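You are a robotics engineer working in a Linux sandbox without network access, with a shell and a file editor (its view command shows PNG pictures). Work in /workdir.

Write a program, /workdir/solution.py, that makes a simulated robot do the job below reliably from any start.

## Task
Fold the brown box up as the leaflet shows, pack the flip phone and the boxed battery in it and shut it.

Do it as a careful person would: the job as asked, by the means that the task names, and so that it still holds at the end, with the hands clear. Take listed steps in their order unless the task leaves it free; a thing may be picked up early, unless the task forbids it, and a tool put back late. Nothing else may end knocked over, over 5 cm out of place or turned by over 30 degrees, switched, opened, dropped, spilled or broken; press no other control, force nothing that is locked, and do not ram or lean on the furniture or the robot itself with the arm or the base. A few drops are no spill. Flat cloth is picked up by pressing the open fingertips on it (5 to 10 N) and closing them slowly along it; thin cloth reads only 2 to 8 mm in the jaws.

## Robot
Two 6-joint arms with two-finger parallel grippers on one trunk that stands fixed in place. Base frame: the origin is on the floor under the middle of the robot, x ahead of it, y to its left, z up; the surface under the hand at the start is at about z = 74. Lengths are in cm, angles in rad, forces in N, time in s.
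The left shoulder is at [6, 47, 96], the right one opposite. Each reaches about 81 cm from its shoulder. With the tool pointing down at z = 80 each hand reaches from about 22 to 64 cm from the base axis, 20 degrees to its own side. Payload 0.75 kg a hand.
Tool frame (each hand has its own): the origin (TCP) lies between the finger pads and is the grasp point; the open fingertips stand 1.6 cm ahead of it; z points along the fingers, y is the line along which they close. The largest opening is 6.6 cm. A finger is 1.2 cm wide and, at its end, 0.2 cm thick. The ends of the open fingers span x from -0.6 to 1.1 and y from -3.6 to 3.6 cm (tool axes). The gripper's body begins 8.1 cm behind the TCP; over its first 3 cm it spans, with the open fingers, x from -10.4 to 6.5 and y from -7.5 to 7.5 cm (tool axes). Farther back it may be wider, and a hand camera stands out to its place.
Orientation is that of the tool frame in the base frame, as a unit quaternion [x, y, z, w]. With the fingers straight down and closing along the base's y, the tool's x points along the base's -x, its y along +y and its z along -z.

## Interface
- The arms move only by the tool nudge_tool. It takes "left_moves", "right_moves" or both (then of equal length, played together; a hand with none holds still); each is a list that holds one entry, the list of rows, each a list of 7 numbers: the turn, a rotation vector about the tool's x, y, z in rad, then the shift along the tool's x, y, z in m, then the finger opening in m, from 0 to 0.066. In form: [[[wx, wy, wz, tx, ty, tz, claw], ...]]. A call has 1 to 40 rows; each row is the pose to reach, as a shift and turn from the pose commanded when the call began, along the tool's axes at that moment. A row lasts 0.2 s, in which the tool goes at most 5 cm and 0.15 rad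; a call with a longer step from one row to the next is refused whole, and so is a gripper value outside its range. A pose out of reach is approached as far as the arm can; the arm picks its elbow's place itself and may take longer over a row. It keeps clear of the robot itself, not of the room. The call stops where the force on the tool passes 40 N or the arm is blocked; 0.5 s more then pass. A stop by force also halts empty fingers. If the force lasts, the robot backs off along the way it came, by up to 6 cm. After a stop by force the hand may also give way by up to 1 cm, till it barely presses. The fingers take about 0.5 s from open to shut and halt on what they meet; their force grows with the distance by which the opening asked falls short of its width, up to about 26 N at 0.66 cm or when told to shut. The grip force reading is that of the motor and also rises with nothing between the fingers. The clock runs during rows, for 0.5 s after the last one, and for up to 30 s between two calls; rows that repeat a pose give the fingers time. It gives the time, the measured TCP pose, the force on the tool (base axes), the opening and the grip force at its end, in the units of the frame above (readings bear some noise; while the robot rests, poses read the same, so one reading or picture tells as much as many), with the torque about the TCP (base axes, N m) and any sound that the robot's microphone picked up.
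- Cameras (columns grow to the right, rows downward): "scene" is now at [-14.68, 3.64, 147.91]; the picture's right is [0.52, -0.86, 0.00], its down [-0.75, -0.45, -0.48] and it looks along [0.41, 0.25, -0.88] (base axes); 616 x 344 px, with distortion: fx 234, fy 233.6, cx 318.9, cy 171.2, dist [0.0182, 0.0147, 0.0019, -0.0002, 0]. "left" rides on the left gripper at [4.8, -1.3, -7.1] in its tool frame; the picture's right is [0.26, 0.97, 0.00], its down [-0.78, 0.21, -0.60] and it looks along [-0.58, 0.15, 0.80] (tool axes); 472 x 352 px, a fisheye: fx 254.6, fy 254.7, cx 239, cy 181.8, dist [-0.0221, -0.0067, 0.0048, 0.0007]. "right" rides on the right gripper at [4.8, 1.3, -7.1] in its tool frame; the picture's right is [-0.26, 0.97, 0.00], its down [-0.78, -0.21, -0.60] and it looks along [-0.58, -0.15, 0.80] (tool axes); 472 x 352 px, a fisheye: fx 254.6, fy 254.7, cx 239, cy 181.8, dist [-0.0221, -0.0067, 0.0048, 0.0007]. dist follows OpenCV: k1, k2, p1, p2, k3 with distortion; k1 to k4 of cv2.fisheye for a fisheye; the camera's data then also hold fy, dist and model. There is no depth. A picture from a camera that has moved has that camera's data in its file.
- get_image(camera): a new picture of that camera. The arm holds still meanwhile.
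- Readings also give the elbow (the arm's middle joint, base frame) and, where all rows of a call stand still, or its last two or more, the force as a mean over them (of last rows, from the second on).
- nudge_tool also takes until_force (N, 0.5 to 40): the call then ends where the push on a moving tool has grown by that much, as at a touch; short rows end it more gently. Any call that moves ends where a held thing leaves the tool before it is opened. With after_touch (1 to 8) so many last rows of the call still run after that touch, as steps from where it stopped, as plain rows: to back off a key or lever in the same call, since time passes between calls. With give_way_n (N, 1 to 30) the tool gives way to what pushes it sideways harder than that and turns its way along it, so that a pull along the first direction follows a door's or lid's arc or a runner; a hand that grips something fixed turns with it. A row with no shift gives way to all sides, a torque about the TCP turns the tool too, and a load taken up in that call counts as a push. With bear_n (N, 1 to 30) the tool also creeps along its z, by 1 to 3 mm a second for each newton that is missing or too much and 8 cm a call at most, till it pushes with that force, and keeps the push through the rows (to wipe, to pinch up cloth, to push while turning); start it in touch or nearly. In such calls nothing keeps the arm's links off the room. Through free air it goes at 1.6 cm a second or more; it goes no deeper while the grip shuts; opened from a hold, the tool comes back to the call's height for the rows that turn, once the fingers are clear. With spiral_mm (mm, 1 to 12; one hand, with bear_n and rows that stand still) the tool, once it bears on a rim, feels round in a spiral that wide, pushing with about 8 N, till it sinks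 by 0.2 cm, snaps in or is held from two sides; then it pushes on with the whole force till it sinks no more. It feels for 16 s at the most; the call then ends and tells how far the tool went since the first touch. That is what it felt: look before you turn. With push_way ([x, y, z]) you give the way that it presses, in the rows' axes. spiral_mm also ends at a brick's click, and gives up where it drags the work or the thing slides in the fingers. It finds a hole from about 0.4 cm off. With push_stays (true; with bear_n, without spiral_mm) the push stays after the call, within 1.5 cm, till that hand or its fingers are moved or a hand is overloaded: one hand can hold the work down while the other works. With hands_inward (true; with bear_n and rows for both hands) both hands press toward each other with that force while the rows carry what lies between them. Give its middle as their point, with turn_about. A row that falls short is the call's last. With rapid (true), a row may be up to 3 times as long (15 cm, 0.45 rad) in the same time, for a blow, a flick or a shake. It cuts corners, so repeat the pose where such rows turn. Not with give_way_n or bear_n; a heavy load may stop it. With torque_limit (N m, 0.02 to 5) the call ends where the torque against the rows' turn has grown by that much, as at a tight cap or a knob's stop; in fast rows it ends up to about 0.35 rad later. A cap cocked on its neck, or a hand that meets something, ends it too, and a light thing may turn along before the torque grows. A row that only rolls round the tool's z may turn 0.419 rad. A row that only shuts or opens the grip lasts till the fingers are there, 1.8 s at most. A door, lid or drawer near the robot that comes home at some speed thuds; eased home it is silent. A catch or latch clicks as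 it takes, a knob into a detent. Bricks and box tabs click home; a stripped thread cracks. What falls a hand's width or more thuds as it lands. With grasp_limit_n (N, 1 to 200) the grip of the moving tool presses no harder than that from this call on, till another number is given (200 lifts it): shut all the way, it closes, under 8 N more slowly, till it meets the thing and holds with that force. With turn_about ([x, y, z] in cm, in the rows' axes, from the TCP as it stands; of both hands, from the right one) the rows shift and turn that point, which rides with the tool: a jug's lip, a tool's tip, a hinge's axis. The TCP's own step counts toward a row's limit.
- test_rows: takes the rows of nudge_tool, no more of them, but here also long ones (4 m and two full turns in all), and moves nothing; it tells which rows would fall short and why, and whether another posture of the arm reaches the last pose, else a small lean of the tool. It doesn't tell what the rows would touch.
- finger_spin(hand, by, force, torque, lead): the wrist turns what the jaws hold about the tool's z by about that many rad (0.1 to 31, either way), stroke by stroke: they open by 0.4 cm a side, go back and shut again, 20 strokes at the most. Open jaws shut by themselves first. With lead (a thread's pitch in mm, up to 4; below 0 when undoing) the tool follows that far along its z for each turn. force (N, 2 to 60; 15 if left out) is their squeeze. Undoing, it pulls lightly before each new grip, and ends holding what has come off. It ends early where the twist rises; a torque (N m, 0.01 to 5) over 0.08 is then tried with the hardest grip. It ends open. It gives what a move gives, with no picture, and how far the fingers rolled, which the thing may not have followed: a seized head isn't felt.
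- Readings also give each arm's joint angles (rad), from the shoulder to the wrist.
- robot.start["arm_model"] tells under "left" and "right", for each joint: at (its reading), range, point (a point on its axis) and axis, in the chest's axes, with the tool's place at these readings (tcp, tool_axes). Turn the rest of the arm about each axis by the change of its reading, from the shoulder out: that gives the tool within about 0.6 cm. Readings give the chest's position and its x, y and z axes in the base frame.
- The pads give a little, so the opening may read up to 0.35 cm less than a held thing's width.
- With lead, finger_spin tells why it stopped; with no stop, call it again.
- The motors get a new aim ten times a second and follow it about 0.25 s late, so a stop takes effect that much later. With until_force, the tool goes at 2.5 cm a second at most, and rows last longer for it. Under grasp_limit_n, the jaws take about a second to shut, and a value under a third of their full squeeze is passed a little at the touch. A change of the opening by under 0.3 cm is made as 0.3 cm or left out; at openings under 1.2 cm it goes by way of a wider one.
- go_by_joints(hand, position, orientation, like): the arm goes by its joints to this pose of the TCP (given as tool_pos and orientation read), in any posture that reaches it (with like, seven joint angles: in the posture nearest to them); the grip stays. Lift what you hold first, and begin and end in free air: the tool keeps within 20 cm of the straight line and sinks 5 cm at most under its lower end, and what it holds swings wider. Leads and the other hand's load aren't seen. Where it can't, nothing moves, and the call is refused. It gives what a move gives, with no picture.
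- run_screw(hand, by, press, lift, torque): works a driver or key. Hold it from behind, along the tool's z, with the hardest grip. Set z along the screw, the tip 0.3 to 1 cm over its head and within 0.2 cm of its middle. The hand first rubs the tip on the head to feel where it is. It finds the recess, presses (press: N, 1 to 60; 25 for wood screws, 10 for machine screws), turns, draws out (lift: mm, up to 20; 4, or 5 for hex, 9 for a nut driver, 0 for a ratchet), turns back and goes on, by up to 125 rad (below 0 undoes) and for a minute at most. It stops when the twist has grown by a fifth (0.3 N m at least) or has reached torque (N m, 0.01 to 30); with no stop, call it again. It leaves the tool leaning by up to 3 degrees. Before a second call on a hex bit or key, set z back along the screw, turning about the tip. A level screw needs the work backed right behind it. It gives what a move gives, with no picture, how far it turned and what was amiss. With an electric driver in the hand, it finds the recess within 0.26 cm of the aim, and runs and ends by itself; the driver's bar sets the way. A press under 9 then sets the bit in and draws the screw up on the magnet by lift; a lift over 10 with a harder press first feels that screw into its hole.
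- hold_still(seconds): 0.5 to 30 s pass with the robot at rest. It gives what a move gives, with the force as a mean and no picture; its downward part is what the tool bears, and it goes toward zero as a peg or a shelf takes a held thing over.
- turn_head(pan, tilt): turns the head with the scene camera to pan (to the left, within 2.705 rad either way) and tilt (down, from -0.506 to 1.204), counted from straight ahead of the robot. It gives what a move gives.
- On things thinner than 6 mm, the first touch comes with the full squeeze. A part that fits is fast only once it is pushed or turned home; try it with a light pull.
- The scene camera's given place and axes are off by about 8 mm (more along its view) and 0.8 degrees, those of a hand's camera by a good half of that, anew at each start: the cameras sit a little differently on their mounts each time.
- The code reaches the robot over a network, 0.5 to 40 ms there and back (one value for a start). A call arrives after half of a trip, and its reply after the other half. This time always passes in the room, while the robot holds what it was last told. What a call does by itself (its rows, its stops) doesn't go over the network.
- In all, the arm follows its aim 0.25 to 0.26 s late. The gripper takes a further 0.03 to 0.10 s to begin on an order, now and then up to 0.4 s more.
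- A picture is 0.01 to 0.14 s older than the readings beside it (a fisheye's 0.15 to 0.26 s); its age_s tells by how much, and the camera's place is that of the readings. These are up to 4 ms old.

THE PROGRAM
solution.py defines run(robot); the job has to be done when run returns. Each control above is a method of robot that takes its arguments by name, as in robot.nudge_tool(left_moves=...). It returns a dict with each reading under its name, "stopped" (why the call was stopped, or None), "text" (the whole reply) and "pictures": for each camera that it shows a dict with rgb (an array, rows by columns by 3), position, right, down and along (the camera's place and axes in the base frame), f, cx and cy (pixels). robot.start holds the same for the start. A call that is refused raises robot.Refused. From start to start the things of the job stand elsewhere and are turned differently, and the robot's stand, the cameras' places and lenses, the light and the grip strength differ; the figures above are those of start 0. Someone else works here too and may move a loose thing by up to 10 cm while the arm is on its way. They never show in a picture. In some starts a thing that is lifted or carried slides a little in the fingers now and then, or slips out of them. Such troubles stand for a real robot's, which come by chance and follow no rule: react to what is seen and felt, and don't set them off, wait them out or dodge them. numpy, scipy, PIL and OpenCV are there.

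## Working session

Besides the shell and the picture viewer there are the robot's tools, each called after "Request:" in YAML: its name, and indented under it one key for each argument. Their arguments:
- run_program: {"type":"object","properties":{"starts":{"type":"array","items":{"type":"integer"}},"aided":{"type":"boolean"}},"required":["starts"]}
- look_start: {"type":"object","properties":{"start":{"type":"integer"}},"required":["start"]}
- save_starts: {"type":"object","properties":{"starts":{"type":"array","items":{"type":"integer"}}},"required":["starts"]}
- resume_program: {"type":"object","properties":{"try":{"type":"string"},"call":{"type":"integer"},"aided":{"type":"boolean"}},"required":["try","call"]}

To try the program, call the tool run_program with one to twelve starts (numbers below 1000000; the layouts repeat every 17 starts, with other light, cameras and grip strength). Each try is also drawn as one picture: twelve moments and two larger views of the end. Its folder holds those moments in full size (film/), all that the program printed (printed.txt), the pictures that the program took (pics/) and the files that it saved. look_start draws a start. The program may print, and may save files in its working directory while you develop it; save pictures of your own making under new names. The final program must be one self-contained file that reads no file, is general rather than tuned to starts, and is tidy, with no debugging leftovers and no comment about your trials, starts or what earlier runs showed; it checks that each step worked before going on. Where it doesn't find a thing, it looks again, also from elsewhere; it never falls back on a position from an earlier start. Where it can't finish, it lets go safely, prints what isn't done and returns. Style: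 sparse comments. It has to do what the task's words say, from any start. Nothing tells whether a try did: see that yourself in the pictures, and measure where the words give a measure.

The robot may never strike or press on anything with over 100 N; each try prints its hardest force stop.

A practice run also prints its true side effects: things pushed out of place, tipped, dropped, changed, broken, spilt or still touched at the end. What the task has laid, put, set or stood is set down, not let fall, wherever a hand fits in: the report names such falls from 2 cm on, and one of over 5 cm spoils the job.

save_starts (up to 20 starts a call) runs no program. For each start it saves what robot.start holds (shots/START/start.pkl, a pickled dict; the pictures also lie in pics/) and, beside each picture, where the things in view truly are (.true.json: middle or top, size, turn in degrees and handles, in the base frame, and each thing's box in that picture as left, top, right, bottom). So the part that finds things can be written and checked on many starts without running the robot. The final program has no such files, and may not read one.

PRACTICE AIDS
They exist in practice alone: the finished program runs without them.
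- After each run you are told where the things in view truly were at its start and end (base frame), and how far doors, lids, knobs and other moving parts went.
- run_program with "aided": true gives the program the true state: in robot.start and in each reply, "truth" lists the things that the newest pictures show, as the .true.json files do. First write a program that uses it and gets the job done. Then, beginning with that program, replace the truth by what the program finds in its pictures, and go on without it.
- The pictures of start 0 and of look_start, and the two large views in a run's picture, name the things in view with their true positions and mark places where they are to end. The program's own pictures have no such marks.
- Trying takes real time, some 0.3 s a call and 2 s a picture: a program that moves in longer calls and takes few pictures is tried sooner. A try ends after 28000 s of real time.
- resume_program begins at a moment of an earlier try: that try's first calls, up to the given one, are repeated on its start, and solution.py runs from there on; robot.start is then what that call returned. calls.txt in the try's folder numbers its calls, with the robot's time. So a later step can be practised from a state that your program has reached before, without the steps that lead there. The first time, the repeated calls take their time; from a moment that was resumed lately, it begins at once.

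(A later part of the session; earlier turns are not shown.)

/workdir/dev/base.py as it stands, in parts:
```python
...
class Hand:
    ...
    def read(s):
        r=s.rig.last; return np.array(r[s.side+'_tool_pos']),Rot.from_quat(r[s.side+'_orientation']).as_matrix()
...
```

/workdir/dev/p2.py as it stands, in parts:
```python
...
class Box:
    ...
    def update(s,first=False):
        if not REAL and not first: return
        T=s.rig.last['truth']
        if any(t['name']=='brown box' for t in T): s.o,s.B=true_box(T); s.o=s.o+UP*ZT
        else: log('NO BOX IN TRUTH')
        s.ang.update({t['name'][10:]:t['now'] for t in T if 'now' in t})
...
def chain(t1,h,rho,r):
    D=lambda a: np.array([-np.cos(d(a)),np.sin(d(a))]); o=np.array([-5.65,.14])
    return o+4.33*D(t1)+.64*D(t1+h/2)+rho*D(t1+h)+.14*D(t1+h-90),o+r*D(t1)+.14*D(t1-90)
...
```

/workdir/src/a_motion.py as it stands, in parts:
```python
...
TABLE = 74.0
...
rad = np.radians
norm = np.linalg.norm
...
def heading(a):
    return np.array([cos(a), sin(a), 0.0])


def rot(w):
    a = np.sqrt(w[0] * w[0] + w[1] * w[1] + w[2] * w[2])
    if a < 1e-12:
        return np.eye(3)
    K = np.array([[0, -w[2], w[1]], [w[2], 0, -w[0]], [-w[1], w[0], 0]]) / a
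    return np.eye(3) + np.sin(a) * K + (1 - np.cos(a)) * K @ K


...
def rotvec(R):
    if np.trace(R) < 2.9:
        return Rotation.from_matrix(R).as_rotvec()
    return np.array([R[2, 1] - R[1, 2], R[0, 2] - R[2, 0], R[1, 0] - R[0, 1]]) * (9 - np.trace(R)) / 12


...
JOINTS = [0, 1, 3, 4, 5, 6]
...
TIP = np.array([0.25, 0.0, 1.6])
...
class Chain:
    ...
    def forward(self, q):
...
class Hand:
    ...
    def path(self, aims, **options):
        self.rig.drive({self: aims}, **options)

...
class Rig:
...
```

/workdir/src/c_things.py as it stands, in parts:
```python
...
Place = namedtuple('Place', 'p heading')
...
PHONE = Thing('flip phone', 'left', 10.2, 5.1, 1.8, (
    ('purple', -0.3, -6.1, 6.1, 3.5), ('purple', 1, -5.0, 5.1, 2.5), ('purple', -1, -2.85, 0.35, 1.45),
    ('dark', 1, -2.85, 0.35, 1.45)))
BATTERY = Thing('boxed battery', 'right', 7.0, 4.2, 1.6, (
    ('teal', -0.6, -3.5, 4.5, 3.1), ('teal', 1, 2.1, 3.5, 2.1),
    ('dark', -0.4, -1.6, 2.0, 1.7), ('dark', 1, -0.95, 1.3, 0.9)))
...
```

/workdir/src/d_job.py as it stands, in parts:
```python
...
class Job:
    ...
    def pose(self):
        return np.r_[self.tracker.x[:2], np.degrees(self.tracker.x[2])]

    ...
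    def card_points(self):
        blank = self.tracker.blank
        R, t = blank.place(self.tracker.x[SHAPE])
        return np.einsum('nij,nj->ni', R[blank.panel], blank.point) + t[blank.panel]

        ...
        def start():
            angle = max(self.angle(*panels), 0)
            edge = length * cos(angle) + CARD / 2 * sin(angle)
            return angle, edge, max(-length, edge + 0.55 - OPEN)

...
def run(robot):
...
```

```bash
cd /workdir && sed -n 400,760p src/d_job.py
```

```text
    def inner_finger(self):
        return np.sign(slanted(self.U, 45, 90)[:, 1] @ self.U)

    def roll_hem(self):
        hand, U = self.right, self.U

        def finger(place, lean, gap, push=(0, 0)):
            return aim(self.at(place[0], 0, place[1]), slanted(U, 90 - lean, 90), gap, U * push[0] - UP * push[1],
                       fingertip(self.inner_finger(), gap))

        point = inner_wall_point(self.angle('front wall'), self.angle('wall top', 'inner wall'))
        hand.path([finger(point + (-2.5, -0.3), 48, 4), finger(point + (0, -0.3), 48, 4)], touch=True)
        for panel, angle in ('front wall', 75), ('wall top', 55), ('inner wall', 65):
            self.expect(panel, angle, 14)
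        for front, fold, gap, push in ((68, 22, 4, (2, 0)), (78, 32, 5, (3, 1)), (84, 45, 6, (3, 2.5)),
                                       (86, 60, 6.2, (2.5, 3.5))):
            hand.path([finger(inner_wall_point(front, fold), 48, gap, push)], step=0.7, touch=True)
        point = inner_wall_point(88, 100)
        hand.path([finger(inner_wall_point(86, 80), 38, 5.6, (1.5, 5)),
                   finger(point, 27, (point[0] + 5.9) / cos(27), (0, 6))], step=0.6, touch=True, grasp_limit_n=200)
        self.left.shift(UP * 0.4, U * 3 + UP * 3.5, U * 10 + UP * 8)
        # the nearly shut jaws slide down over the hem and turn it like a die
        for stage in ((3, 32, 4.9, 4), (1.9, 35, 5.05, 5), (1.8, 33, 4.5, 10), (1.65, 22, 3.9, 10), (1.5, 8, 3.0, 9),
                      (2.9, -2, 1.2, 3)):
            hand.path([self.over_hem(*stage)], step=0.4, hold=1)

    def seat_hem(self):
        """Clamp the hem, rock it so that the tabs find their slots, and press it home."""
        hand = self.right
        for gap in 2.9, 2.2, 1.6:
            hand.path([self.over_hem(gap, -2, 1.2, 0)], step=0.4, hold=2, touch=True)
        for stage in (-2, 1.2, 0), (-2, 0.8, 20), *((-12, 0.8, 20), (0, 0.8, 20)) * 3, (-12, 0.8, 20), (-2, 1, 0):
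            hand.path([self.over_hem(0.92, *stage, 0)], step=0.6, hold=2, touch=True)
        hand.path([self.over_hem(2.5, -2, 1.2, 0)], step=0.6, hold=2, touch=True)
        hand.shift(UP * 5.5, hold=2)
        for panel in 'front wall', 'left side', 'right side', 'left front ear', 'right front ear':
            self.expect(panel, 90, 1.5)
        self.expect('wall top', 88, 2.5)
        self.expect('inner wall', 88, 2.5)
        self.disturb(0.8)
        self.look(hand)

        def tips(z, down=0):
            return aim(self.at(-4.9, 0, 4.43 + z), slanted(self.U, 90), OPEN, -UP * down, TIP)

        self.approach(hand, lambda: tips(2.5))
        hand.path([tips(1)])
        hand.settle()
        hand.path([tips(0), tips(0, 15), tips(0, 28)], step=0.5, hold=2)
        hand.path([tips(0.5), tips(2.5)], touch=True, hold=2)
        self.disturb(0.3)
        self.look(hand)

    def fold_front(self):
        self.rig.clicks = 0
        self.raise_front_wall()
        self.roll_hem()
        for _ in range(3):
            self.seat_hem()
            if self.rig.clicks >= 2:
                return self.park(self.right)
            self.approach(self.right, lambda: self.over_hem(2.9, -2, 6.5, 0))
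        raise Trouble('the tabs did not click home')

    # ---- phone and battery

    def hand_for(self, thing):
        return getattr(self, thing.hand)

    def find(self, thing):
        """Look for a thing with the scene camera, then with the hands out of the way, then with its hand."""
        hand = self.hand_for(thing)
        for attempt in range(3):
            if attempt:
                self.park(self.right, self.left)
            view = self.view(hand if attempt == 2 else None)
            place, score = locate_finely(self.tracker, view, thing, (41, 15), (42, 88), TABLE)
            if score > 0.4:
                self.places[thing] = place = place._replace(p=np.r_[place.p[:2], self.floor(place.p)])
                return place
        raise Trouble(f'the {thing.name} is not in sight')

    def floor(self, point):
        u, v, _ = self.local(point)
        return TABLE + CARD * (self.tracker.blank.panel_at(u, v) >= 0)

    def grip_axes(self, hand, source, target):
        """Tool axes for taking and for setting down, and the turn of the thing between them."""
        options = []
        for sense in 1, -1:
            for flip in 0, 180:
                for lean in 0, 12, -12, 24, -24:
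                    R = frame(-UP, sense * heading(source.heading + 90)) @ turn((0, 1, 0), lean)
                    spin = wrap(target.heading + flip - source.heading)
                    ends = (source.p, R), (target.p, turn(UP, spin) @ R)
                    bodies = np.vstack([p + (HAND_CORNERS - TIP) @ axes.T for p, axes in ends])
                    stretch = max(norm(p - axes[:, 2] * 21.6 + UP * z - hand.chain.points[1])
                                  for p, axes in ends for z in (0, 8))
                    postures = [hand.chain.posture(p - axes @ TIP, axes, hand.q) for p, axes in ends]
                    if any(q is None for q in postures) or abs(postures[1][5] - postures[0][5]) > 2.6:
                        continue
                    cost = (sum(abs(q[5]) for q in postures) + abs(lean) / 6 + 5 * max(0, stretch - 57.5)
                            + 3 * np.maximum(0, np.minimum(21.5 - bodies[:, 0], 86 - bodies[:, 2])).max())
                    options.append((cost, R, spin))
        if not options:
            raise Trouble('a thing lies out of reach')
        return min(options, key=lambda option: option[0])[1:]

    def sight(self, thing, place, floor, size=8):
        hand = self.hand_for(thing)
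        place, score = locate_finely(self.tracker, self.view(hand), thing, place.p, (size, size), floor)
        if score < 0.4:
            self.places.pop(thing, None)
            raise Trouble(f'the {thing.name} is not where it should be')
        self.places[thing] = place
        return place

    def take(self, thing, target):
        """Grip the thing across its width; gives its place and the turn that it needs."""
        hand, place = self.hand_for(thing), self.find(thing)
        for _ in range(3):
            R, spin = self.grip_axes(hand, place, target)
            self.travel(hand, aim(place.p + UP * 7, R, OPEN, tip=TIP))
            before, place = place, self.sight(thing, place, place.p[2], 22)
            if norm(place.p - before.p) < 2.5 and abs(wrap(place.heading - before.heading)) < 25:
                break
        change = wrap(place.heading - before.heading)
        R, spin = turn(UP, change) @ R, spin - change
        boxed = place.p[2] > TABLE and self.angle('front wall') > 60
        gap = min(OPEN, thing.width + (0.9 if boxed else 1.8))
        hand.path([aim(place.p + UP * 5.5 if boxed else place.p + UP * 3, R, gap, tip=TIP)], hold=1)
        hand.settle()
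        hand.path([aim(place.p + UP * 0.5, R, gap, tip=TIP)], step=1)
        hand.path([aim(gap=0)], hold=5, touch=True, grasp_limit_n=200)
        if abs(hand.width() - thing.width) > 0.45:
            raise Trouble(f'the jaws missed the {thing.name}')
        self.held = thing
        return place, spin

    def carry(self, thing, source, goal, spin):
        """Carry low, rising only over the card; ends above the goal."""
        hand, card = self.hand_for(thing), self.card_points()
        R, aims = hand.R, []
        count = int(max(norm(goal - source) / 1.5, abs(spin) / 8)) + 2
        for f in np.linspace(0, 1, count):
            point = source + (goal - source) * f
            near = norm((card - point)[:, :2], axis=1) < thing.length / 2 + 5.5
            point[2] = max([TABLE + 0.3, *card[near, 2]]) + 1.8
            aims.append(aim(point, turn(UP, spin * f) @ R, 0, tip=TIP))
        hand.path(aims, step=1.5, swing=0.1, carry=True, hold=1)
        hand.settle()
        if hand.width() < thing.width - 0.6:
            raise Trouble(f'the {thing.name} slipped out')

    def set_down(self, thing, foot, R):
        hand = self.hand_for(thing)
        hand.path([aim(foot + UP * 0.9, R, 0, tip=TIP), aim(foot + UP * 0.35, R, 0, tip=TIP)], step=0.5, touch=True,
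                  carry=True, hold=1)
        hand.path([aim(foot + UP * 0.5, R, thing.width + 0.8, tip=TIP)], touch=True, hold=3)
        self.held = None
        hand.shift(UP * 6.5)
        hand.path([aim(gap=OPEN)], hold=2)

    def set_aside(self, thing, target):
        place, spin = self.take(thing, target)
        self.carry(thing, place.p, target.p, spin)
        self.set_down(thing, target.p, self.hand_for(thing).R)
        self.sight(thing, target, TABLE)
        self.park(self.hand_for(thing))

    def clear_table(self):
        spot = Place(np.array([51, -13.5, TABLE]), 90)
        if (corners(BATTERY, self.find(BATTERY))[:, :2] * [-1, 1] > [-48, -9.5]).any():
            self.set_aside(BATTERY, spot)
        if corners(PHONE, self.find(PHONE))[:, 1].min() < 33:
            self.set_aside(PHONE, Place(np.array([40, 42, TABLE]), 0))

    def packed(self, thing):
        if thing not in self.places:
            return False
        u, v, _ = self.local(corners(thing, self.places[thing])).T
        return abs(v).max() < 8.1 and -4.2 < u.min() and u.max() < 5.1

    def pack(self, thing, u, v, across, slide):
        hand = self.hand_for(thing)

        def target():
            return Place(self.at(u, v + slide, CARD - TOUCH), self.pose()[2] + across)

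        for _ in range(3):
            if self.packed(thing):
                return self.park(hand)
            place, spin = self.take(thing, target())
            self.carry(thing, place.p, target().p, spin)
            tip = hand.at(TIP)
            place = self.sight(thing, Place(tip, 0), tip[2] - 0.5, 7)
            self.look(hand)
            spin = (target().heading - place.heading + 90) % 180 - 90
            R = turn(UP, spin) @ hand.R
            foot = target().p + turn(UP, spin) @ (tip - place.p) * [1, 1, 0]
            hand.path([aim(np.r_[foot[:2], tip[2]], R, 0, tip=TIP)], step=0.8, carry=True)
            hand.path([aim(foot + UP * 1.4, R, 0, tip=TIP)], step=0.8, carry=True)
            hand.settle()
            self.set_down(thing, foot - self.V * slide, R)
            self.sight(thing, target(), TABLE + CARD)
            self.disturb(0.4)
            self.look(hand)
        raise Trouble(f'the {thing.name} does not lie well in the box')

    def pack_things(self):
        if not any(map(self.packed, (PHONE, BATTERY))):
            self.slide_box(LID_STATION)
            self.park(self.left)
        self.pack(BATTERY, 0.4, -4.9, 0, 0.4)
        self.pack(PHONE, 0.3, 2.3, 90, 1.1)

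    # ---- lid

    def hold_hem(self):
        hand = self.right

        def tip(z, forward=0, down=0):
            return aim(self.at(-5.15, 0, 4.55 + z), slanted(self.U, 50, 90), 0, self.U * forward - UP * down, TIP)

        self.approach(hand, lambda: tip(2))
        hand.path([tip(1)])
        hand.settle()
        hand.path([tip(0), tip(0, 0, 12), tip(0, 6, 20)], step=0.6)
        self.disturb(0.2)

    def lift_lid(self):
        """Swing lid and back wall up by a wing, so that they stay off the table."""
        hand = self.left

        def grip(swing, gap, z=0):
            wing = self.angle('right lid wing')
            point = self.axes @ (10.4, -8.63 - 2.8 * cos(wing), 2.8 * sin(wing))
            R = turn(-self.V, 0.35 * swing) @ turn(-self.U, wing - 88) @ frame(-UP, -self.V)
            return aim(self.at(5.65, 0, CARD / 2 + z) + turn(-self.V, swing) @ point, R, gap)

        self.approach(hand, lambda: grip(self.angle('back wall'), 3, 5))
        start = self.angle('back wall')
        hand.path([grip(start, 3, 3.2)])
        hand.settle()
        hand.path([grip(start, 3)], step=1.5)
        hand.path([grip(start, 0)], hold=3, grasp_limit_n=200, touch=True)
        self.expect('back wall', 23, 8)
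        hand.path([grip(a, 0) for a in np.linspace(start, 62, 9)[1:]], touch=True)
        self.rig.wait(4)
        hand.path([grip(a, 0) for a in np.linspace(62, 28, 5)[1:]] + [grip(28, 3)], touch=True, hold=2)
        hand.path([grip(28, 3, 6)], touch=True, hold=2)
        self.disturb(0.2, 'lid')
        self.look(hand)

    def on_lid(self, place, elevation, gap, push=(0, 0)):
        side = np.sign(slanted(-self.U, 45, -90)[2, 1])
        return aim(self.at(place[0], 0, place[1]), slanted(-self.U, elevation, -90), gap,
                   -self.U * push[0] - UP * push[1], fingertip(side, gap))

    def on_flap(self, back, lid, flap, off=0.0, push=(0, 0)):
        u, z = flap_point(back, lid, flap, off)
        return aim(self.at(u, 0, z), slanted(self.U, 50, 90), 0, self.U * push[0] - UP * push[1], TIP)

    def swing_lid(self):
        hand = self.left
        u, z = lid_point(self.angle('back wall'), self.angle('lid'), 10.34)
        self.travel(hand, self.on_lid((u + 4, z + 1), 40, 0))
        z = max(2.3, z - 3.3)
        hand.path([self.on_lid((u + 3, z), 40, 0), self.on_lid((u - 1.6, z), 40, 0)], step=1.5)
        self.expect('back wall', 50, 14)
        self.expect('lid', 35, 14)
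        hand.path([self.on_lid(lid_point(back, lid, reach), elevation, gap, (2, 0))
                   for back, lid, reach, elevation, gap in (
                       (27, 3, 8.5, 38, 0), (38, 6, 8.3, 36, 0), (55, 10, 8, 35, 0), (68, 18, 7.5, 35, 2),
                       (80, 25, 6.5, 35, 3), (90, 27, 6, 38, 5), (90, 40, 5.7, 43, OPEN), (89, 55, 5.5, 50, OPEN))],
                  step=1, hold=1)
        self.right.shift(UP * 0.3, UP - self.U * 5, UP * 7 - self.U * 5)
        hand.path([self.on_lid(lid_point(87, 64, 5.5), 52, OPEN, (0, 3))], step=0.6, hold=1)
        self.expect('back wall', 90, 2.5)
        self.expect('lid', 62, 5)
        self.disturb(0.3)
        self.look(self.right)

    def tuck_flap(self):
        """The right finger bends the flap in behind the front wall while the left hand brings the lid down."""
        left, right = self.left, self.right
        now = self.angle('back wall'), self.angle('lid'), self.angle('lid flap')
        right.path([self.on_flap(*now, 1.5)])
        right.settle()
        right.path([self.on_flap(*now)], step=0.5, touch=True)
        for back, lid, flap, push, counter in ((86, 67, 85, (3, 2), 2), (84, 70, 104, (7, 3), 6),
                                               (84, 76, 102, (7, 3), 6), (85, 82, 97, (7, 3), 6)):
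            self.rig.drive({right: [self.on_flap(back, lid, flap, 0, push)],
                            left: [self.on_lid(lid_point(back, lid - 1, 5.5), 52 + 0.8 * (lid - 64),
                                               OPEN - 0.02 * (lid - 64), (counter, 1))]}, step=0.4, hold=1)
        self.rig.drive({right: [aim(right.p - self.U * u + UP * z, right.R) for u, z in ((1.5, 0.5), (3, 2))],
                        left: [self.on_lid(lid_point(87, 82, 5.5), 66, 6.3, (0, 5))]}, step=0.6, touch=True)
        for force in 8, 16:
            left.path([self.on_lid(lid_point(88, 92, 5.6), 75, 6.4, (0, force))], step=0.4, hold=1)
        self.rig.wait(10)
        left.path([self.on_lid(lid_point(88, 92, 5.6) + (0.3 * z, z), 75, OPEN) for z in (0, 1, 6)], step=0.5,
                  touch=True, hold=2)
        self.expect('back wall', 88, 2.5)
        self.expect('lid', 85, 14)
        self.expect('lid flap', 86, 2)
        self.disturb(0.4)
        self.rig.wait(4)
        self.look(left, right)

    def shut(self):
        self.hold_hem()
        for _ in range(3):
            if self.angle('back wall') < 17:
                self.lift_lid()
        self.swing_lid()
        self.tuck_flap()
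        if self.angle('back wall', 'lid') < 174:
            raise Trouble('the lid does not stay shut')

    # ---- the whole

    def withdraw(self):
        for hand in self.right, self.left:
            hand.sync()
            if lowest(hand.p, hand.R, hand.gap) < self.safe_height():
                hand.path([aim(gap=min(OPEN, hand.width() + 1.2))], hold=2, touch=True)
                hand.shift(UP * 2, UP * 8)
        self.held = None
        self.park(self.right, self.left)

    def steps(self):
        return (('finding the box', self.survey), ('clearing the table', self.clear_table),
                ('folding the sides', self.fold_sides), ('folding the ears', self.fold_ears),
                ('folding the front wall', self.fold_front), ('folding the wings and the flap', self.fold_lid_flaps),
                ('packing', self.pack_things), ('shutting the lid', self.shut))

    def attempt(self, step):
        for tries_left in range(3, -1, -1):
            try:
                return step()
            except Trouble as trouble:
                if not tries_left:
                    raise Failure(str(trouble))
                self.recover()

    def recover(self):
        self.withdraw()
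        self.disturb(1.5)
        self.look()


def run(robot):
    job = Job(robot)
    steps = job.steps()
    for done, (_, step) in enumerate(steps):
        try:
            job.attempt(step)
        except (Failure, Trouble) as reason:
            print(f'Not done: {", ".join(name for name, _ in steps[done:])} ({reason}).')
            break
    job.withdraw()
```

```bash
cd /workdir && cat dev/build.py dev/hooks.py dev/lib.py dev/mock.py dev/out.sh
```

```text
# build.py [clean] | [fix=N] [trouble=N] [from=RUN:MARK] [plan='expr with s, steps']
import sys,glob,pickle,base64,zlib,py_compile
A=dict(a.split('=',1) if '=' in a else (a,1) for a in sys.argv[1:])
src=''.join(open(f).read() for f in sorted(glob.glob('/workdir/src/?_*.py')))
if 'clean' not in A:
    saved=None
    if 'from' in A:
        run,mk=A['from'].split(':'); run=sorted(glob.glob(f'/workdir/runs/{run}*'))[0]; b=pickle.load(open(run+'/marks.pkl','rb'))[mk]; saved=base64.b64encode(b)
        print(run.split('/')[-1],'call',pickle.loads(zlib.decompress(b))['n'])
    src+=open('/workdir/dev/hooks.py').read()+f"FIX={A.get('fix',0)}; MAXTROUBLE={A.get('trouble',99)}; PLAN=lambda s,steps: {A.get('plan','steps')}\nSAVED={saved!r}\n"
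    if 'extra' in A: src+=open(A['extra']).read()
open('/workdir/solution.py','w').write(src); compile(src,'solution.py','exec')


# ======== dev hooks
import sys,os,pickle,base64,traceback,zlib
np.set_printoptions(precision=2,suppress=True,linewidth=200)
OUT=open('out.txt','w'); LOOKS=[]; MARKS={}; ST=dict(n=0,T=[],job=None,ang={},pose=None)
def log(*a): print(*a,file=OUT,flush=True)
def abbr(n): return ''.join(w[0] if w!='wing' else 'W' for w in n.split())
def take_truth(r):
    if r.get('truth'):
        ST['T']=r['truth']; ST['fresh']=set()
        for t in r['truth']:
            if t['name']=='brown box': ST['pose']=np.r_[t['centre'][:2],t['yaw']+90]; ST['tilt']=t['tilt']; ST['fresh'].add('pose')
            elif 'now' in t and t['name'].startswith('brown box'): ST['ang'][t['name'][10:]]=t['now']; ST['fresh'].add(t['name'][10:])
class Proxy:
    def __init__(s,robot): s.r=robot; s.start=robot.start; s.Refused=robot.Refused
    def __getattr__(s,name):
        def f(**kw):
            old=dict(ST['ang']); r=getattr(s.r,name)(**kw); ST['n']+=1; take_truth(r)
            extra=[l for l in r['text'].split('\n') if l.strip() and not l.startswith(('t:','left_','right_','chest','head pan','left joints','right joints','stops so far'))]
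            if extra and name!='get_image': log('   ! #%d'%ST['n'],' | '.join(extra)[:200])
            return r
        return f
def where(): return '/'.join('%s:%d'%(f.name,f.lineno) for f in traceback.extract_stack() if 'solution' in f.filename and f.name not in('run','attempt','path','drive','drive_','where','<module>','track_','look','look_','shift','view','locate_','<lambda>'))[-46:]
_drive=Rig.drive; SHOWN={}
def drive_(s,paths,*a,**k):
    try: return _drive(s,paths,*a,**k)
    finally:
        job=ST['job']; ch=' '.join('%s=%.0f'%(abbr(n),v) for n,v in ST['ang'].items() if abs(v-SHOWN.get(n,0))>1.5); SHOWN.update({n:v for n,v in ST['ang'].items() if abs(v-SHOWN.get(n,0))>1.5})
        if ST['pose'] is not None and (abs(ST['pose']-SHOWN.get('pose',0))>[.15,.15,1.5]).any(): SHOWN['pose']=ST['pose']; ch+=' box%s'%ST['pose']
        if ST.get('tilt'): ch+=' TILT%d'%ST['tilt']
        for h in paths: log('#%d'%ST['n'],where(),h.side[0],job.local(h.at(h.tip)).round(1),'e',((h.at(h.tip)-h.p-h.R@h.tip)@job.axes).round(1),'g%.2f'%h.width(),'F',np.round(s.reading[h.side+'_contact_force']),ch)
Rig.drive=drive_
def pack_view(v):
    p={k:x for k,x in v.picture.items() if k!='rgb'}; p['png']=cv2.imencode('.png',v.picture['rgb'])[1]
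    return dict(pic=p,side=v.hand and v.hand.side,way=v.way.copy() if v.hand else None,read={k:x for k,x in ST['job'].rig.reading.items() if k not in('pictures','text','truth')})
_track=Job.track; _fit=Tracker.fit
def fit_(s,views):
    r=_fit(s,views); ST['fit']=r; return r
Tracker.fit=fit_
def track_(s,views):
    tr=s.tracker; rec=dict(n=ST['n'],where=where(),views=[pack_view(v) for v in views],x=tr.x.copy(),P=tr.P.copy(),fl=dict(tr.finger_looks),places={t.name:tuple(p) for t,p in s.places.items()},ang=dict(ST['ang']),pose=ST['pose'],fresh=set(ST.get('fresh',())),T=ST['T'])
    ok=_track(s,views); x=ST['fit'][0]; rec['post']=x; LOOKS.append(rec); msg=''
    if ST['pose'] is not None:
        msg='dpose %s'%(np.r_[x[:2],np.degrees(x[2])]-ST['pose']).round(1)
        for n,v in ST['ang'].items():
            i=tr.index(n); e=np.degrees(x[i])-v
            if n in ST['fresh'] and (abs(e)>2.5 or rec['P'][i,i]>rad(3)**2): msg+=' %s=%.0f(%+.1f)'%(abbr(n),v,e)
            if FIX and n in ST['fresh'] and abs(e)>FIX: tr.assume(i,rad(v),rad(1)); msg+='FIXED'
    else: msg='pose %s '%s.pose().round(1)+' '.join('%s=%.0f'%(abbr(n),np.degrees(x[tr.index(n)])) for n in tr.blank.names[1:] if rec['P'][tr.index(n),tr.index(n)]>rad(2)**2)
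    log('LOOK%d #%d'%(len(LOOKS)-1,ST['n']),where(),'ok' if ok else 'FAILED',np.array(ST['fit'][2]),msg)
    if not ok and FIX and 'pose' in ST['fresh']:
        tr.assume(np.arange(3),np.r_[ST['pose'][:2],rad(ST['pose'][2])],np.r_[.2,.2,rad(.7)]); _track(s,views); log('   refit',np.array(ST['fit'][2])); return True
    return ok
Job.track=track_
_loc=locate_finely; SIGHTS=[]
def locate_(tracker,view,thing,*a):
    r=_loc(tracker,view,thing,*a); t=[t for t in ST['T'] if t['name']==thing.name]; msg=''
    if t: msg='err %s %.0f'%(r[0].p+UP*thing.height/2-t[0]['centre'],wrap(r[0].heading-t[0]['yaw']-90*(thing is BATTERY)))
    SIGHTS.append(dict(n=ST['n'],view=pack_view(view),x=tracker.x.copy(),thing=thing.name,args=a,t=t,r=(tuple(r[0]),r[1])))
    log('SIGHT%d #%d'%(len(SIGHTS)-1,ST['n']),where(),thing.name,r[0].p.round(1),r[0].heading,'%.2f'%r[1],msg); return r
locate_finely=locate_
def mark(job,name):
    log('MARK',name,ST['n'],'t=%.0f'%job.rig.reading['t'])
    MARKS[name]=zlib.compress(pickle.dumps(dict(n=ST['n'],x=job.tracker.x,P=job.tracker.P,lj=job.tracker.last_joints,fl=job.tracker.finger_looks,casts=job.casts,places={t.name:tuple(p) for t,p in job.places.items()},ang=ST['ang'],pose=ST['pose'],
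        extra={k:v for k,v in job.__dict__.items() if isinstance(v,(int,float,bool,str))},clicks=job.rig.clicks,read={k:v for k,v in job.rig.reading.items() if k not in('pictures','text','truth','arm_model')},
        hands={h.side:dict({k:v for k,v in h.__dict__.items() if k not in('rig','chain')},chain=h.chain.__dict__) for h in(job.left,job.right)})))
def marked(name):
    f=getattr(Job,name)
    def g(s,*a,**k):
        key=name+''.join('_'+(abbr(x) if isinstance(x,str) else x.name[0] if isinstance(x,Thing) else '') for x in a[:2] if isinstance(x,(str,Thing))); i=0
        while key+'.%d'%i in MARKS: i+=1
        mark(s,key+'.%d'%i); return f(s,*a,**k)
    g.__name__='where'; g.__code__=g.__code__.replace(co_name='where'); setattr(Job,name,g)
for name in 'survey clear_table fold_sides fold_ears fold_ear fold_front raise_front_wall roll_hem seat_hem fold_lid_flaps fold pack_things pack shut swing_lid tuck_flap'.split():
    if hasattr(Job,name): marked(name)
_recover=Job.recover
def recover_(s):
    log('TROUBLE #%d'%ST['n'],sys.exc_info()[1],[f'{f.name}:{f.lineno}' for f in traceback.extract_tb(sys.exc_info()[2])][1:7]); ST['troubles']=ST.get('troubles',0)+1
    if ST['troubles']>MAXTROUBLE: raise SystemExit
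    return _recover(s)
Job.recover=recover_
_init=Job.__init__
def init_(s,robot):
    take_truth(robot.start)
    if not SAVED: _init(s,Proxy(robot)); ST['job']=s; return
    m=pickle.loads(zlib.decompress(base64.b64decode(SAVED))); P=Proxy(robot); P.start=dict(robot.start,pictures={})
    ci=Chain.__init__; Chain.__init__=lambda c,start,side: c.__dict__.update(m['hands'][side]['chain']); _init(s,P); Chain.__init__=ci
    for h in(s.left,s.right): h.__dict__.update({k:v for k,v in m['hands'][h.side].items() if k!='chain'})
    tr=s.tracker; tr.x,tr.P,tr.last_joints,tr.finger_looks=m['x'],m['P'],m['lj'],m['fl']; s.casts=m['casts']; s.__dict__.update(m['extra']); s.rig.clicks=m['clicks']
    s.places={t:Place(*m['places'][t.name]) for t in(PHONE,BATTERY) if t.name in m['places']}; ST.update(n=m['n'],job=s,ang=m['ang'],pose=m['pose']); take_truth(robot.start)
Job.__init__=init_
_steps=Job.steps
Job.steps=lambda s: PLAN(s,_steps(s))
_run=run
def run(robot):
    try: _run(robot)
    except SystemExit: log('GAVE UP')
    except Exception: log('CRASH',traceback.format_exc()); raise
    finally:
        job=ST['job']; log('END t=%.0f'%job.rig.reading['t'],{abbr(k):round(v) for k,v in ST['ang'].items()})
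        pickle.dump(dict(looks=LOOKS,sights=SIGHTS,casts=job.casts,chains={h.side:h.chain.__dict__ for h in(job.left,job.right)}),open('looks.pkl','wb')); pickle.dump(MARKS,open('marks.pkl','wb'))
import sys,pickle,json,glob,time
for f in ('a_motion','b_vision'): exec(compile(open(f'/workdir/src/{f}.py').read(),f'/workdir/src/{f}.py','exec'),globals())
np.set_printoptions(precision=2,suppress=True,linewidth=200)
def start(n): return pickle.load(open(f'/workdir/shots/{n}/start.pkl','rb'))
def truth0(n):
    T=json.load(open(glob.glob(f'/workdir/shots/{n}/pics/*scene.true.json')[0])); return {t['name']:t for t in (T if isinstance(T,list) else T['things'])}
class Dummy:
    def __init__(s,S): s.start=S
def draw(tr,view,x,scale=2,crop=None,fingers=False):
    im=cv2.resize(view.picture['rgb'][:,:,::-1],None,fx=scale,fy=scale,interpolation=cv2.INTER_CUBIC)
    for e in [tr.edges(view,x)]+([tr.edges(view,x,True)] if fingers else []):
        for p,k in zip(e.pixels,e.kind): cv2.circle(im,tuple(np.round(((p+.5)*scale-.5)*8).astype(int).tolist()),7,[(0,0,255),(255,0,0),(0,255,0),(255,255,0),(0,255,255)][k],-1,cv2.LINE_AA,3)
    if crop: im=im[crop[1]*scale:crop[3]*scale,crop[0]*scale:crop[2]*scale]
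    return im
# dry run of solution.py on an ideal robot: python3 dev/mock.py START [state.pkl]
import traceback,sys,pickle,json,glob,os,runpy,numpy as np
from scipy.spatial.transform import Rotation as Rot
n=sys.argv[1] if len(sys.argv)>1 else '2'
S=pickle.load(open(f'/workdir/shots/{n}/start.pkl','rb'))
T=json.load(open(glob.glob(f'/workdir/shots/{n}/pics/*scene.true.json')[0])); S['truth']=T if isinstance(T,list) else T['things']
if len(sys.argv)>2: S.update(pickle.load(open(sys.argv[2],'rb')))
os.makedirs('/tmp/mock',exist_ok=True); os.chdir('/tmp/mock')
G=runpy.run_path('/workdir/solution.py')
from scipy.spatial import cKDTree
def boxpts(x,y,z,h=1.2):
    g=np.array(np.meshgrid(*[np.linspace(a,b,max(2,int((b-a)/h)+1)) for a,b in(x,y,z)])).reshape(3,-1).T
    return g[np.any((g==g.min(0))|(g==g.max(0)),1)]
BODY=np.vstack([boxpts((-2.8,2.8),(-7.5,7.5),(-10.5,-7.5)),boxpts((-2.8,2.8),(-3.5,3.5),(-20,-10.5)),boxpts((4.5,6.8),(-2.5,2.5),(-9.8,-7.4)),boxpts((-12,-7),(-2.3,2.3),(-14,-9))])
def fingers(g): return np.array([[x,k*(g/2+y),1.6-b] for b in np.arange(0,7.6,1.) for x in(-.23-.35*b,.25,.74+.21*b) for y in(.09*b,.23+.41*b) for k in(-1,1)])
def cloud(ch,q,g):
    p,R,P,A=ch.fk(q); arm=np.array([P[4]+(P[2]-P[4])*t+2.8*np.array(o) for t in np.linspace(0,1,16) for o in[(1,0,0),(-1,0,0),(0,1,0),(0,-1,0),(0,0,1),(0,0,-1)]])
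    return p+BODY@R.T,p+fingers(g)@R.T,arm,np.linalg.norm(P[4]-P[1])
class Robot:
    intent=None
    class Refused(Exception): pass
    def __init__(s): s.start=S; s.r=dict(S,stopped=None,text=''); s.ch={k:G['Chain'](S,k) for k in('left','right')}
    def nudge_tool(s,**kw):
        s.r=dict(s.r); Q={}; s.n=getattr(s,'n',S.get('n',0))+1
        for k in('left','right'):
            if k+'_moves' not in kw: continue
            rows=np.array(kw[k+'_moves'][0]); p0=np.array(s.r[k+'_tool_pos']); R0=Rot.from_quat(s.r[k+'_orientation']).as_matrix(); J=[0,1,3,4,5,6]; qq=np.array(s.r[k+'_joint angles'],float)
            assert len(rows)<=40 and rows[:,6].min()>=0 and rows[:,6].max()<=.066+1e-9,rows[:,6]
            rig=s.intent[0]; H={'left':rig.L,'right':rig.Rt}; Q[k]=[(q,w[6]*100) for q,w in zip(s.intent[1][k],rows)]; qq[J]=Q[k][-1][0]-H[k].off; p,R=s.ch[k].fk(qq[J])[:2]
            s.r.update({k+'_tool_pos':list(p),k+'_orientation':list(Rot.from_matrix(R).as_quat()),k+'_joint angles':list(qq),k+'_gripper_width':rows[-1,6]*100})
        m=dict(hands=99,plate=99,table=99,leaflet=99,reach=99,q5=99)
        for i in range(len(rows)):
            C={k:cloud(s.ch[k],*(Q[k][i] if k in Q else (H[k].q,H[k].g))) for k in('left','right')}
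            m['hands']=min(m['hands'],cKDTree(np.vstack(C['left'][:3])).query(np.vstack(C['right'][:3]))[0].min())
            for k in Q:
                X=np.vstack(C[k][:3]); m['plate']=min(m['plate'],np.maximum(X[:,0]-18.5,X[:,2]-83.3).min()); m['table']=min(m['table'],C[k][0][:,2].min()-74)
                m['leaflet']=min(m['leaflet'],(58+.35*(X[:,2]-74)-X[:,0]).min()); m['reach']=min(m['reach'],60.6-C[k][3]); m['q5']=min(m['q5'],abs(Q[k][i][0][4])*10)
        bad={k:round(float(v),1) for k,v in m.items() if v<dict(q5=3.5).get(k,2)}
        if bad: print('call',s.n,list(Q),bad,[f.name+':%d'%f.lineno for f in traceback.extract_stack() if 'solution' in f.filename][1:3])
        return s.r
    def get_image(s,camera): s.n=getattr(s,'n',S.get('n',0))+1; return dict(s.r,pictures=S['pictures'])
    def hold_still(s,seconds): s.n=getattr(s,'n',S.get('n',0))+1; return s.r
    def turn_head(s,pan,tilt): return s.r
G['run'](Robot()); print('mock ok')
#!/bin/bash
cd /workdir; f=$(ls -d runs/* | tail -1); echo $f; grep -E "${1:-.}" $f/out.txt | cut -c1-${2:-190}
```

```bash
cd /workdir && cp dev/mock.py dev/mock_old.py && cat > dev/mock.py <<'EOF'
# dry run of src/ on an ideal robot with fake vision: python3 dev/mock.py START...
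import traceback,sys,pickle,json,glob,os,time
for f in sorted(glob.glob('/workdir/src/?_*.py')): exec(compile(open(f).read(),f,'exec'),globals())
from scipy.spatial import cKDTree
np.set_printoptions(precision=1,suppress=True,linewidth=200)
def boxpts(x,y,z,h=1.2):
    g=np.array(np.meshgrid(*[np.linspace(a,b,max(2,int((b-a)/h)+1)) for a,b in(x,y,z)])).reshape(3,-1).T
    return g[np.any((g==g.min(0))|(g==g.max(0)),1)]
BODY=np.vstack([boxpts((-2.8,2.8),(-7.5,7.5),(-10.5,-7.5)),boxpts((-2.8,2.8),(-3.5,3.5),(-20,-10.5)),boxpts((4.5,6.8),(-2.5,2.5),(-9.8,-7.4)),boxpts((-12,-7),(-2.3,2.3),(-14,-9))])
def fingers(g): return np.array([[x,k*(g/2+y),1.6-b] for b in np.arange(0,7.6,1.) for x in(-.23-.35*b,.25,.74+.21*b) for y in(.09*b,.23+.41*b) for k in(-1,1)])
def cloud(ch,q,g):
    p,R,P,A=ch.forward(q); arm=np.array([P[4]+(P[2]-P[4])*t+2.8*np.array(o) for t in np.linspace(0,1,16) for o in[(1,0,0),(-1,0,0),(0,1,0),(0,-1,0),(0,0,1),(0,0,-1)]])
    return p+BODY@R.T,p+fingers(g)@R.T,arm,np.linalg.norm(P[4]-P[1])
def where(): return '/'.join('%s:%d'%(f.name,f.lineno) for f in traceback.extract_stack() if 'd_job' in f.filename and f.name not in('run','attempt','<lambda>'))[-60:]
class Robot:
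    class Refused(Exception): pass
    def __init__(s,S): s.start=S; s.r=dict(S,stopped=None,text=''); s.n=0; s.t=0; s.pics=0
    def nudge_tool(s,**kw):
        s.n+=1
        for k in('left','right'):
            if k+'_moves' in kw:
                rows=np.array(kw[k+'_moves'][0]); assert len(rows)<=40 and rows[:,6].min()>=0 and rows[:,6].max()<=.066+1e-9
                d=np.diff(np.vstack([0*rows[0],rows]),axis=0); assert norm(d[:,3:6],axis=1).max()<.05,where()
                for a,b in zip(np.vstack([0*rows[0],rows]),rows): assert norm(rotvec(rot(a[:3]).T@rot(b[:3])))<.15,where()
        s.t+=.2*len(rows)+.5; return s.r
    def hold_still(s,seconds): s.n+=1; s.t+=seconds; return s.r
    def turn_head(s,pan,tilt): return s.r
    def test_rows(s,**kw): return s.r
_send=Rig.send
def send(s,rows,options):
    W['robot'].r=r=dict(W['robot'].r); job=W['job']; m=dict(hands=99,plate=99,table=99,leaflet=99,reach=99,q5=99,card=99,wall=99)
    card=cKDTree(job.card_points())
    for row in rows:
        C={h:cloud(h.chain,*((row[h][2][0],row[h][1].gap) if h in row else (h.q,h.gap))) for h in(s.left,s.right)}
        m['hands']=min(m['hands'],cKDTree(np.vstack(C[s.left][:3])).query(np.vstack(C[s.right][:3]))[0].min())
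        for h in row:
            X=np.vstack(C[h][:3]); m['plate']=min(m['plate'],np.maximum(X[:,0]-18.5,X[:,2]-83.3).min()); m['table']=min(m['table'],C[h][0][:,2].min()-74)
            m['leaflet']=min(m['leaflet'],np.maximum(58+.35*(X[:,2]-74)-X[:,0],np.maximum(-X[:,1],X[:,1]-45)).min()); m['reach']=min(m['reach'],60.6-C[h][3]); m['q5']=min(m['q5'],abs(row[h][2][0][4])*10)
            m['card']=min(m['card'],card.query(C[h][0])[0].min()+1); m['wall']=min(m['wall'],60-np.vstack(C[h][:2])[:,1].max())
    bad={k:round(float(v),1) for k,v in m.items() if v<dict(q5=3.5).get(k,2)}
    if bad: print('  call',W['robot'].n,[h.side for h in row],bad,where())
    for h,(cmd,a,(q,load,way)) in rows[-1].items():
        k=h.side; qq=np.array(r[k+'_joint angles'],float); qq[JOINTS]=q; p,R=h.chain.pose(q); g=a.gap
        for t,pl in W['things'].items():
            if g<t.width and norm((pl.p-p-R@TIP)[:2])<2 and (p+R@TIP)[2]<TABLE+1.5 and W['held'] is None and t.hand==k: W['held']=(t,h,R.T@(pl.p-p),R.T@heading(pl.heading))
        if W['held'] and W['held'][1] is h:
            t,_,d,e=W['held']; e=R@e; W['things'][t]=Place(p+R@d,np.degrees(np.arctan2(e[1],e[0])))
            if g>t.width: W['held']=None
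            g=max(g,t.width)
        r.update({k+'_tool_pos':list(p),k+'_orientation':list(Rotation.from_matrix(R).as_quat()),k+'_joint angles':list(qq),k+'_gripper_width':g})
    if 'seat_hem' in where(): r['text']='heard: click'
    else: r['text']=''
    _send(s,rows,options)
Rig.send=send
def view(s,hand=None): W['robot'].pics+=1
def track(s,views):
    tr=s.tracker
    for i in range(3,17):
        if tr.P[i,i]>rad(3)**2 and tr.blank.names[i-2].split()[-1] in('side','wing'): tr.x[i]+=rad(5)
    tr.P[:17,:17]=np.eye(17)*1e-6; return True
def find_box(s,view):
    if not W.get('found'): s.tracker.x[:3]=W['pose']; W['found']=1
    return True
def locate_finely(tr,view,thing,centre,size,floor): pl=W['things'][thing]; return Place(np.r_[pl.p[:2],floor],pl.heading),.8
Job.view,Job.track,Job.find_box=view,track,find_box
_init=Job.__init__
def init(s,robot): _init(s,robot); W['job']=s
Job.__init__=init
_rec=Job.recover
def rec(s): print('  TROUBLE',sys.exc_info()[1],[f'{f.name}:{f.lineno}' for f in traceback.extract_tb(sys.exc_info()[2])][1:7]); raise SystemExit
Job.recover=rec
if os.path.exists('/workdir/dev/mock_extra.py'): exec(open('/workdir/dev/mock_extra.py').read())
for n in sys.argv[1:]:
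    S=pickle.load(open(f'/workdir/shots/{n}/start.pkl','rb'))
    T=json.load(open(glob.glob(f'/workdir/shots/{n}/pics/*scene.true.json')[0])); T={t['name']:t for t in (T if isinstance(T,list) else T['things'])}
    b=T['brown box']; W=dict(robot=Robot(S),pose=np.r_[b['centre'][:2],rad(b['yaw']+90)],held=None,things={t:Place(np.r_[T[t.name]['centre'][:2],TABLE],T[t.name]['yaw']+90*(t is BATTERY)) for t in(PHONE,BATTERY)})
    print('start',n,W['pose']*[1,1,57.3],*[(p.p[:2],p.heading) for p in W['things'].values()]); t0=time.time()
    try: run(W['robot'])
    except SystemExit: pass
    print('  end calls',W['robot'].n,'t %.0f'%W['robot'].t,'pics',W['robot'].pics,'cpu %.0f'%(time.time()-t0))
EOF
python3 dev/mock.py 2
```

```text
start 2 [34.9  9.5 12. ] (array([29.2, 36.7]), -63.0) (array([47.9, -9.3]), 267.0)
  call 70 ['left'] {'q5': 3.5} fold_sides:284/fold:277/bend:256
  call 75 ['left'] {'q5': 3.4} fold_sides:284/fold:277/bend:261
  call 94 ['right'] {'plate': 1.7} fold_ears:361/fold_ear:337
  call 95 ['right'] {'plate': 0.9} fold_ears:361/fold_ear:339
  call 119 ['left'] {'hands': 1.6} fold_ears:361/fold_ear:328
  TROUBLE the right hand cannot reach [37. -7. 77.] ['fold_front:455', 'raise_front_wall:374', 'bend:256', 'path:194', 'drive:304', 'plan:274']
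  end calls 145 t 320 pics 87 cpu 7
```

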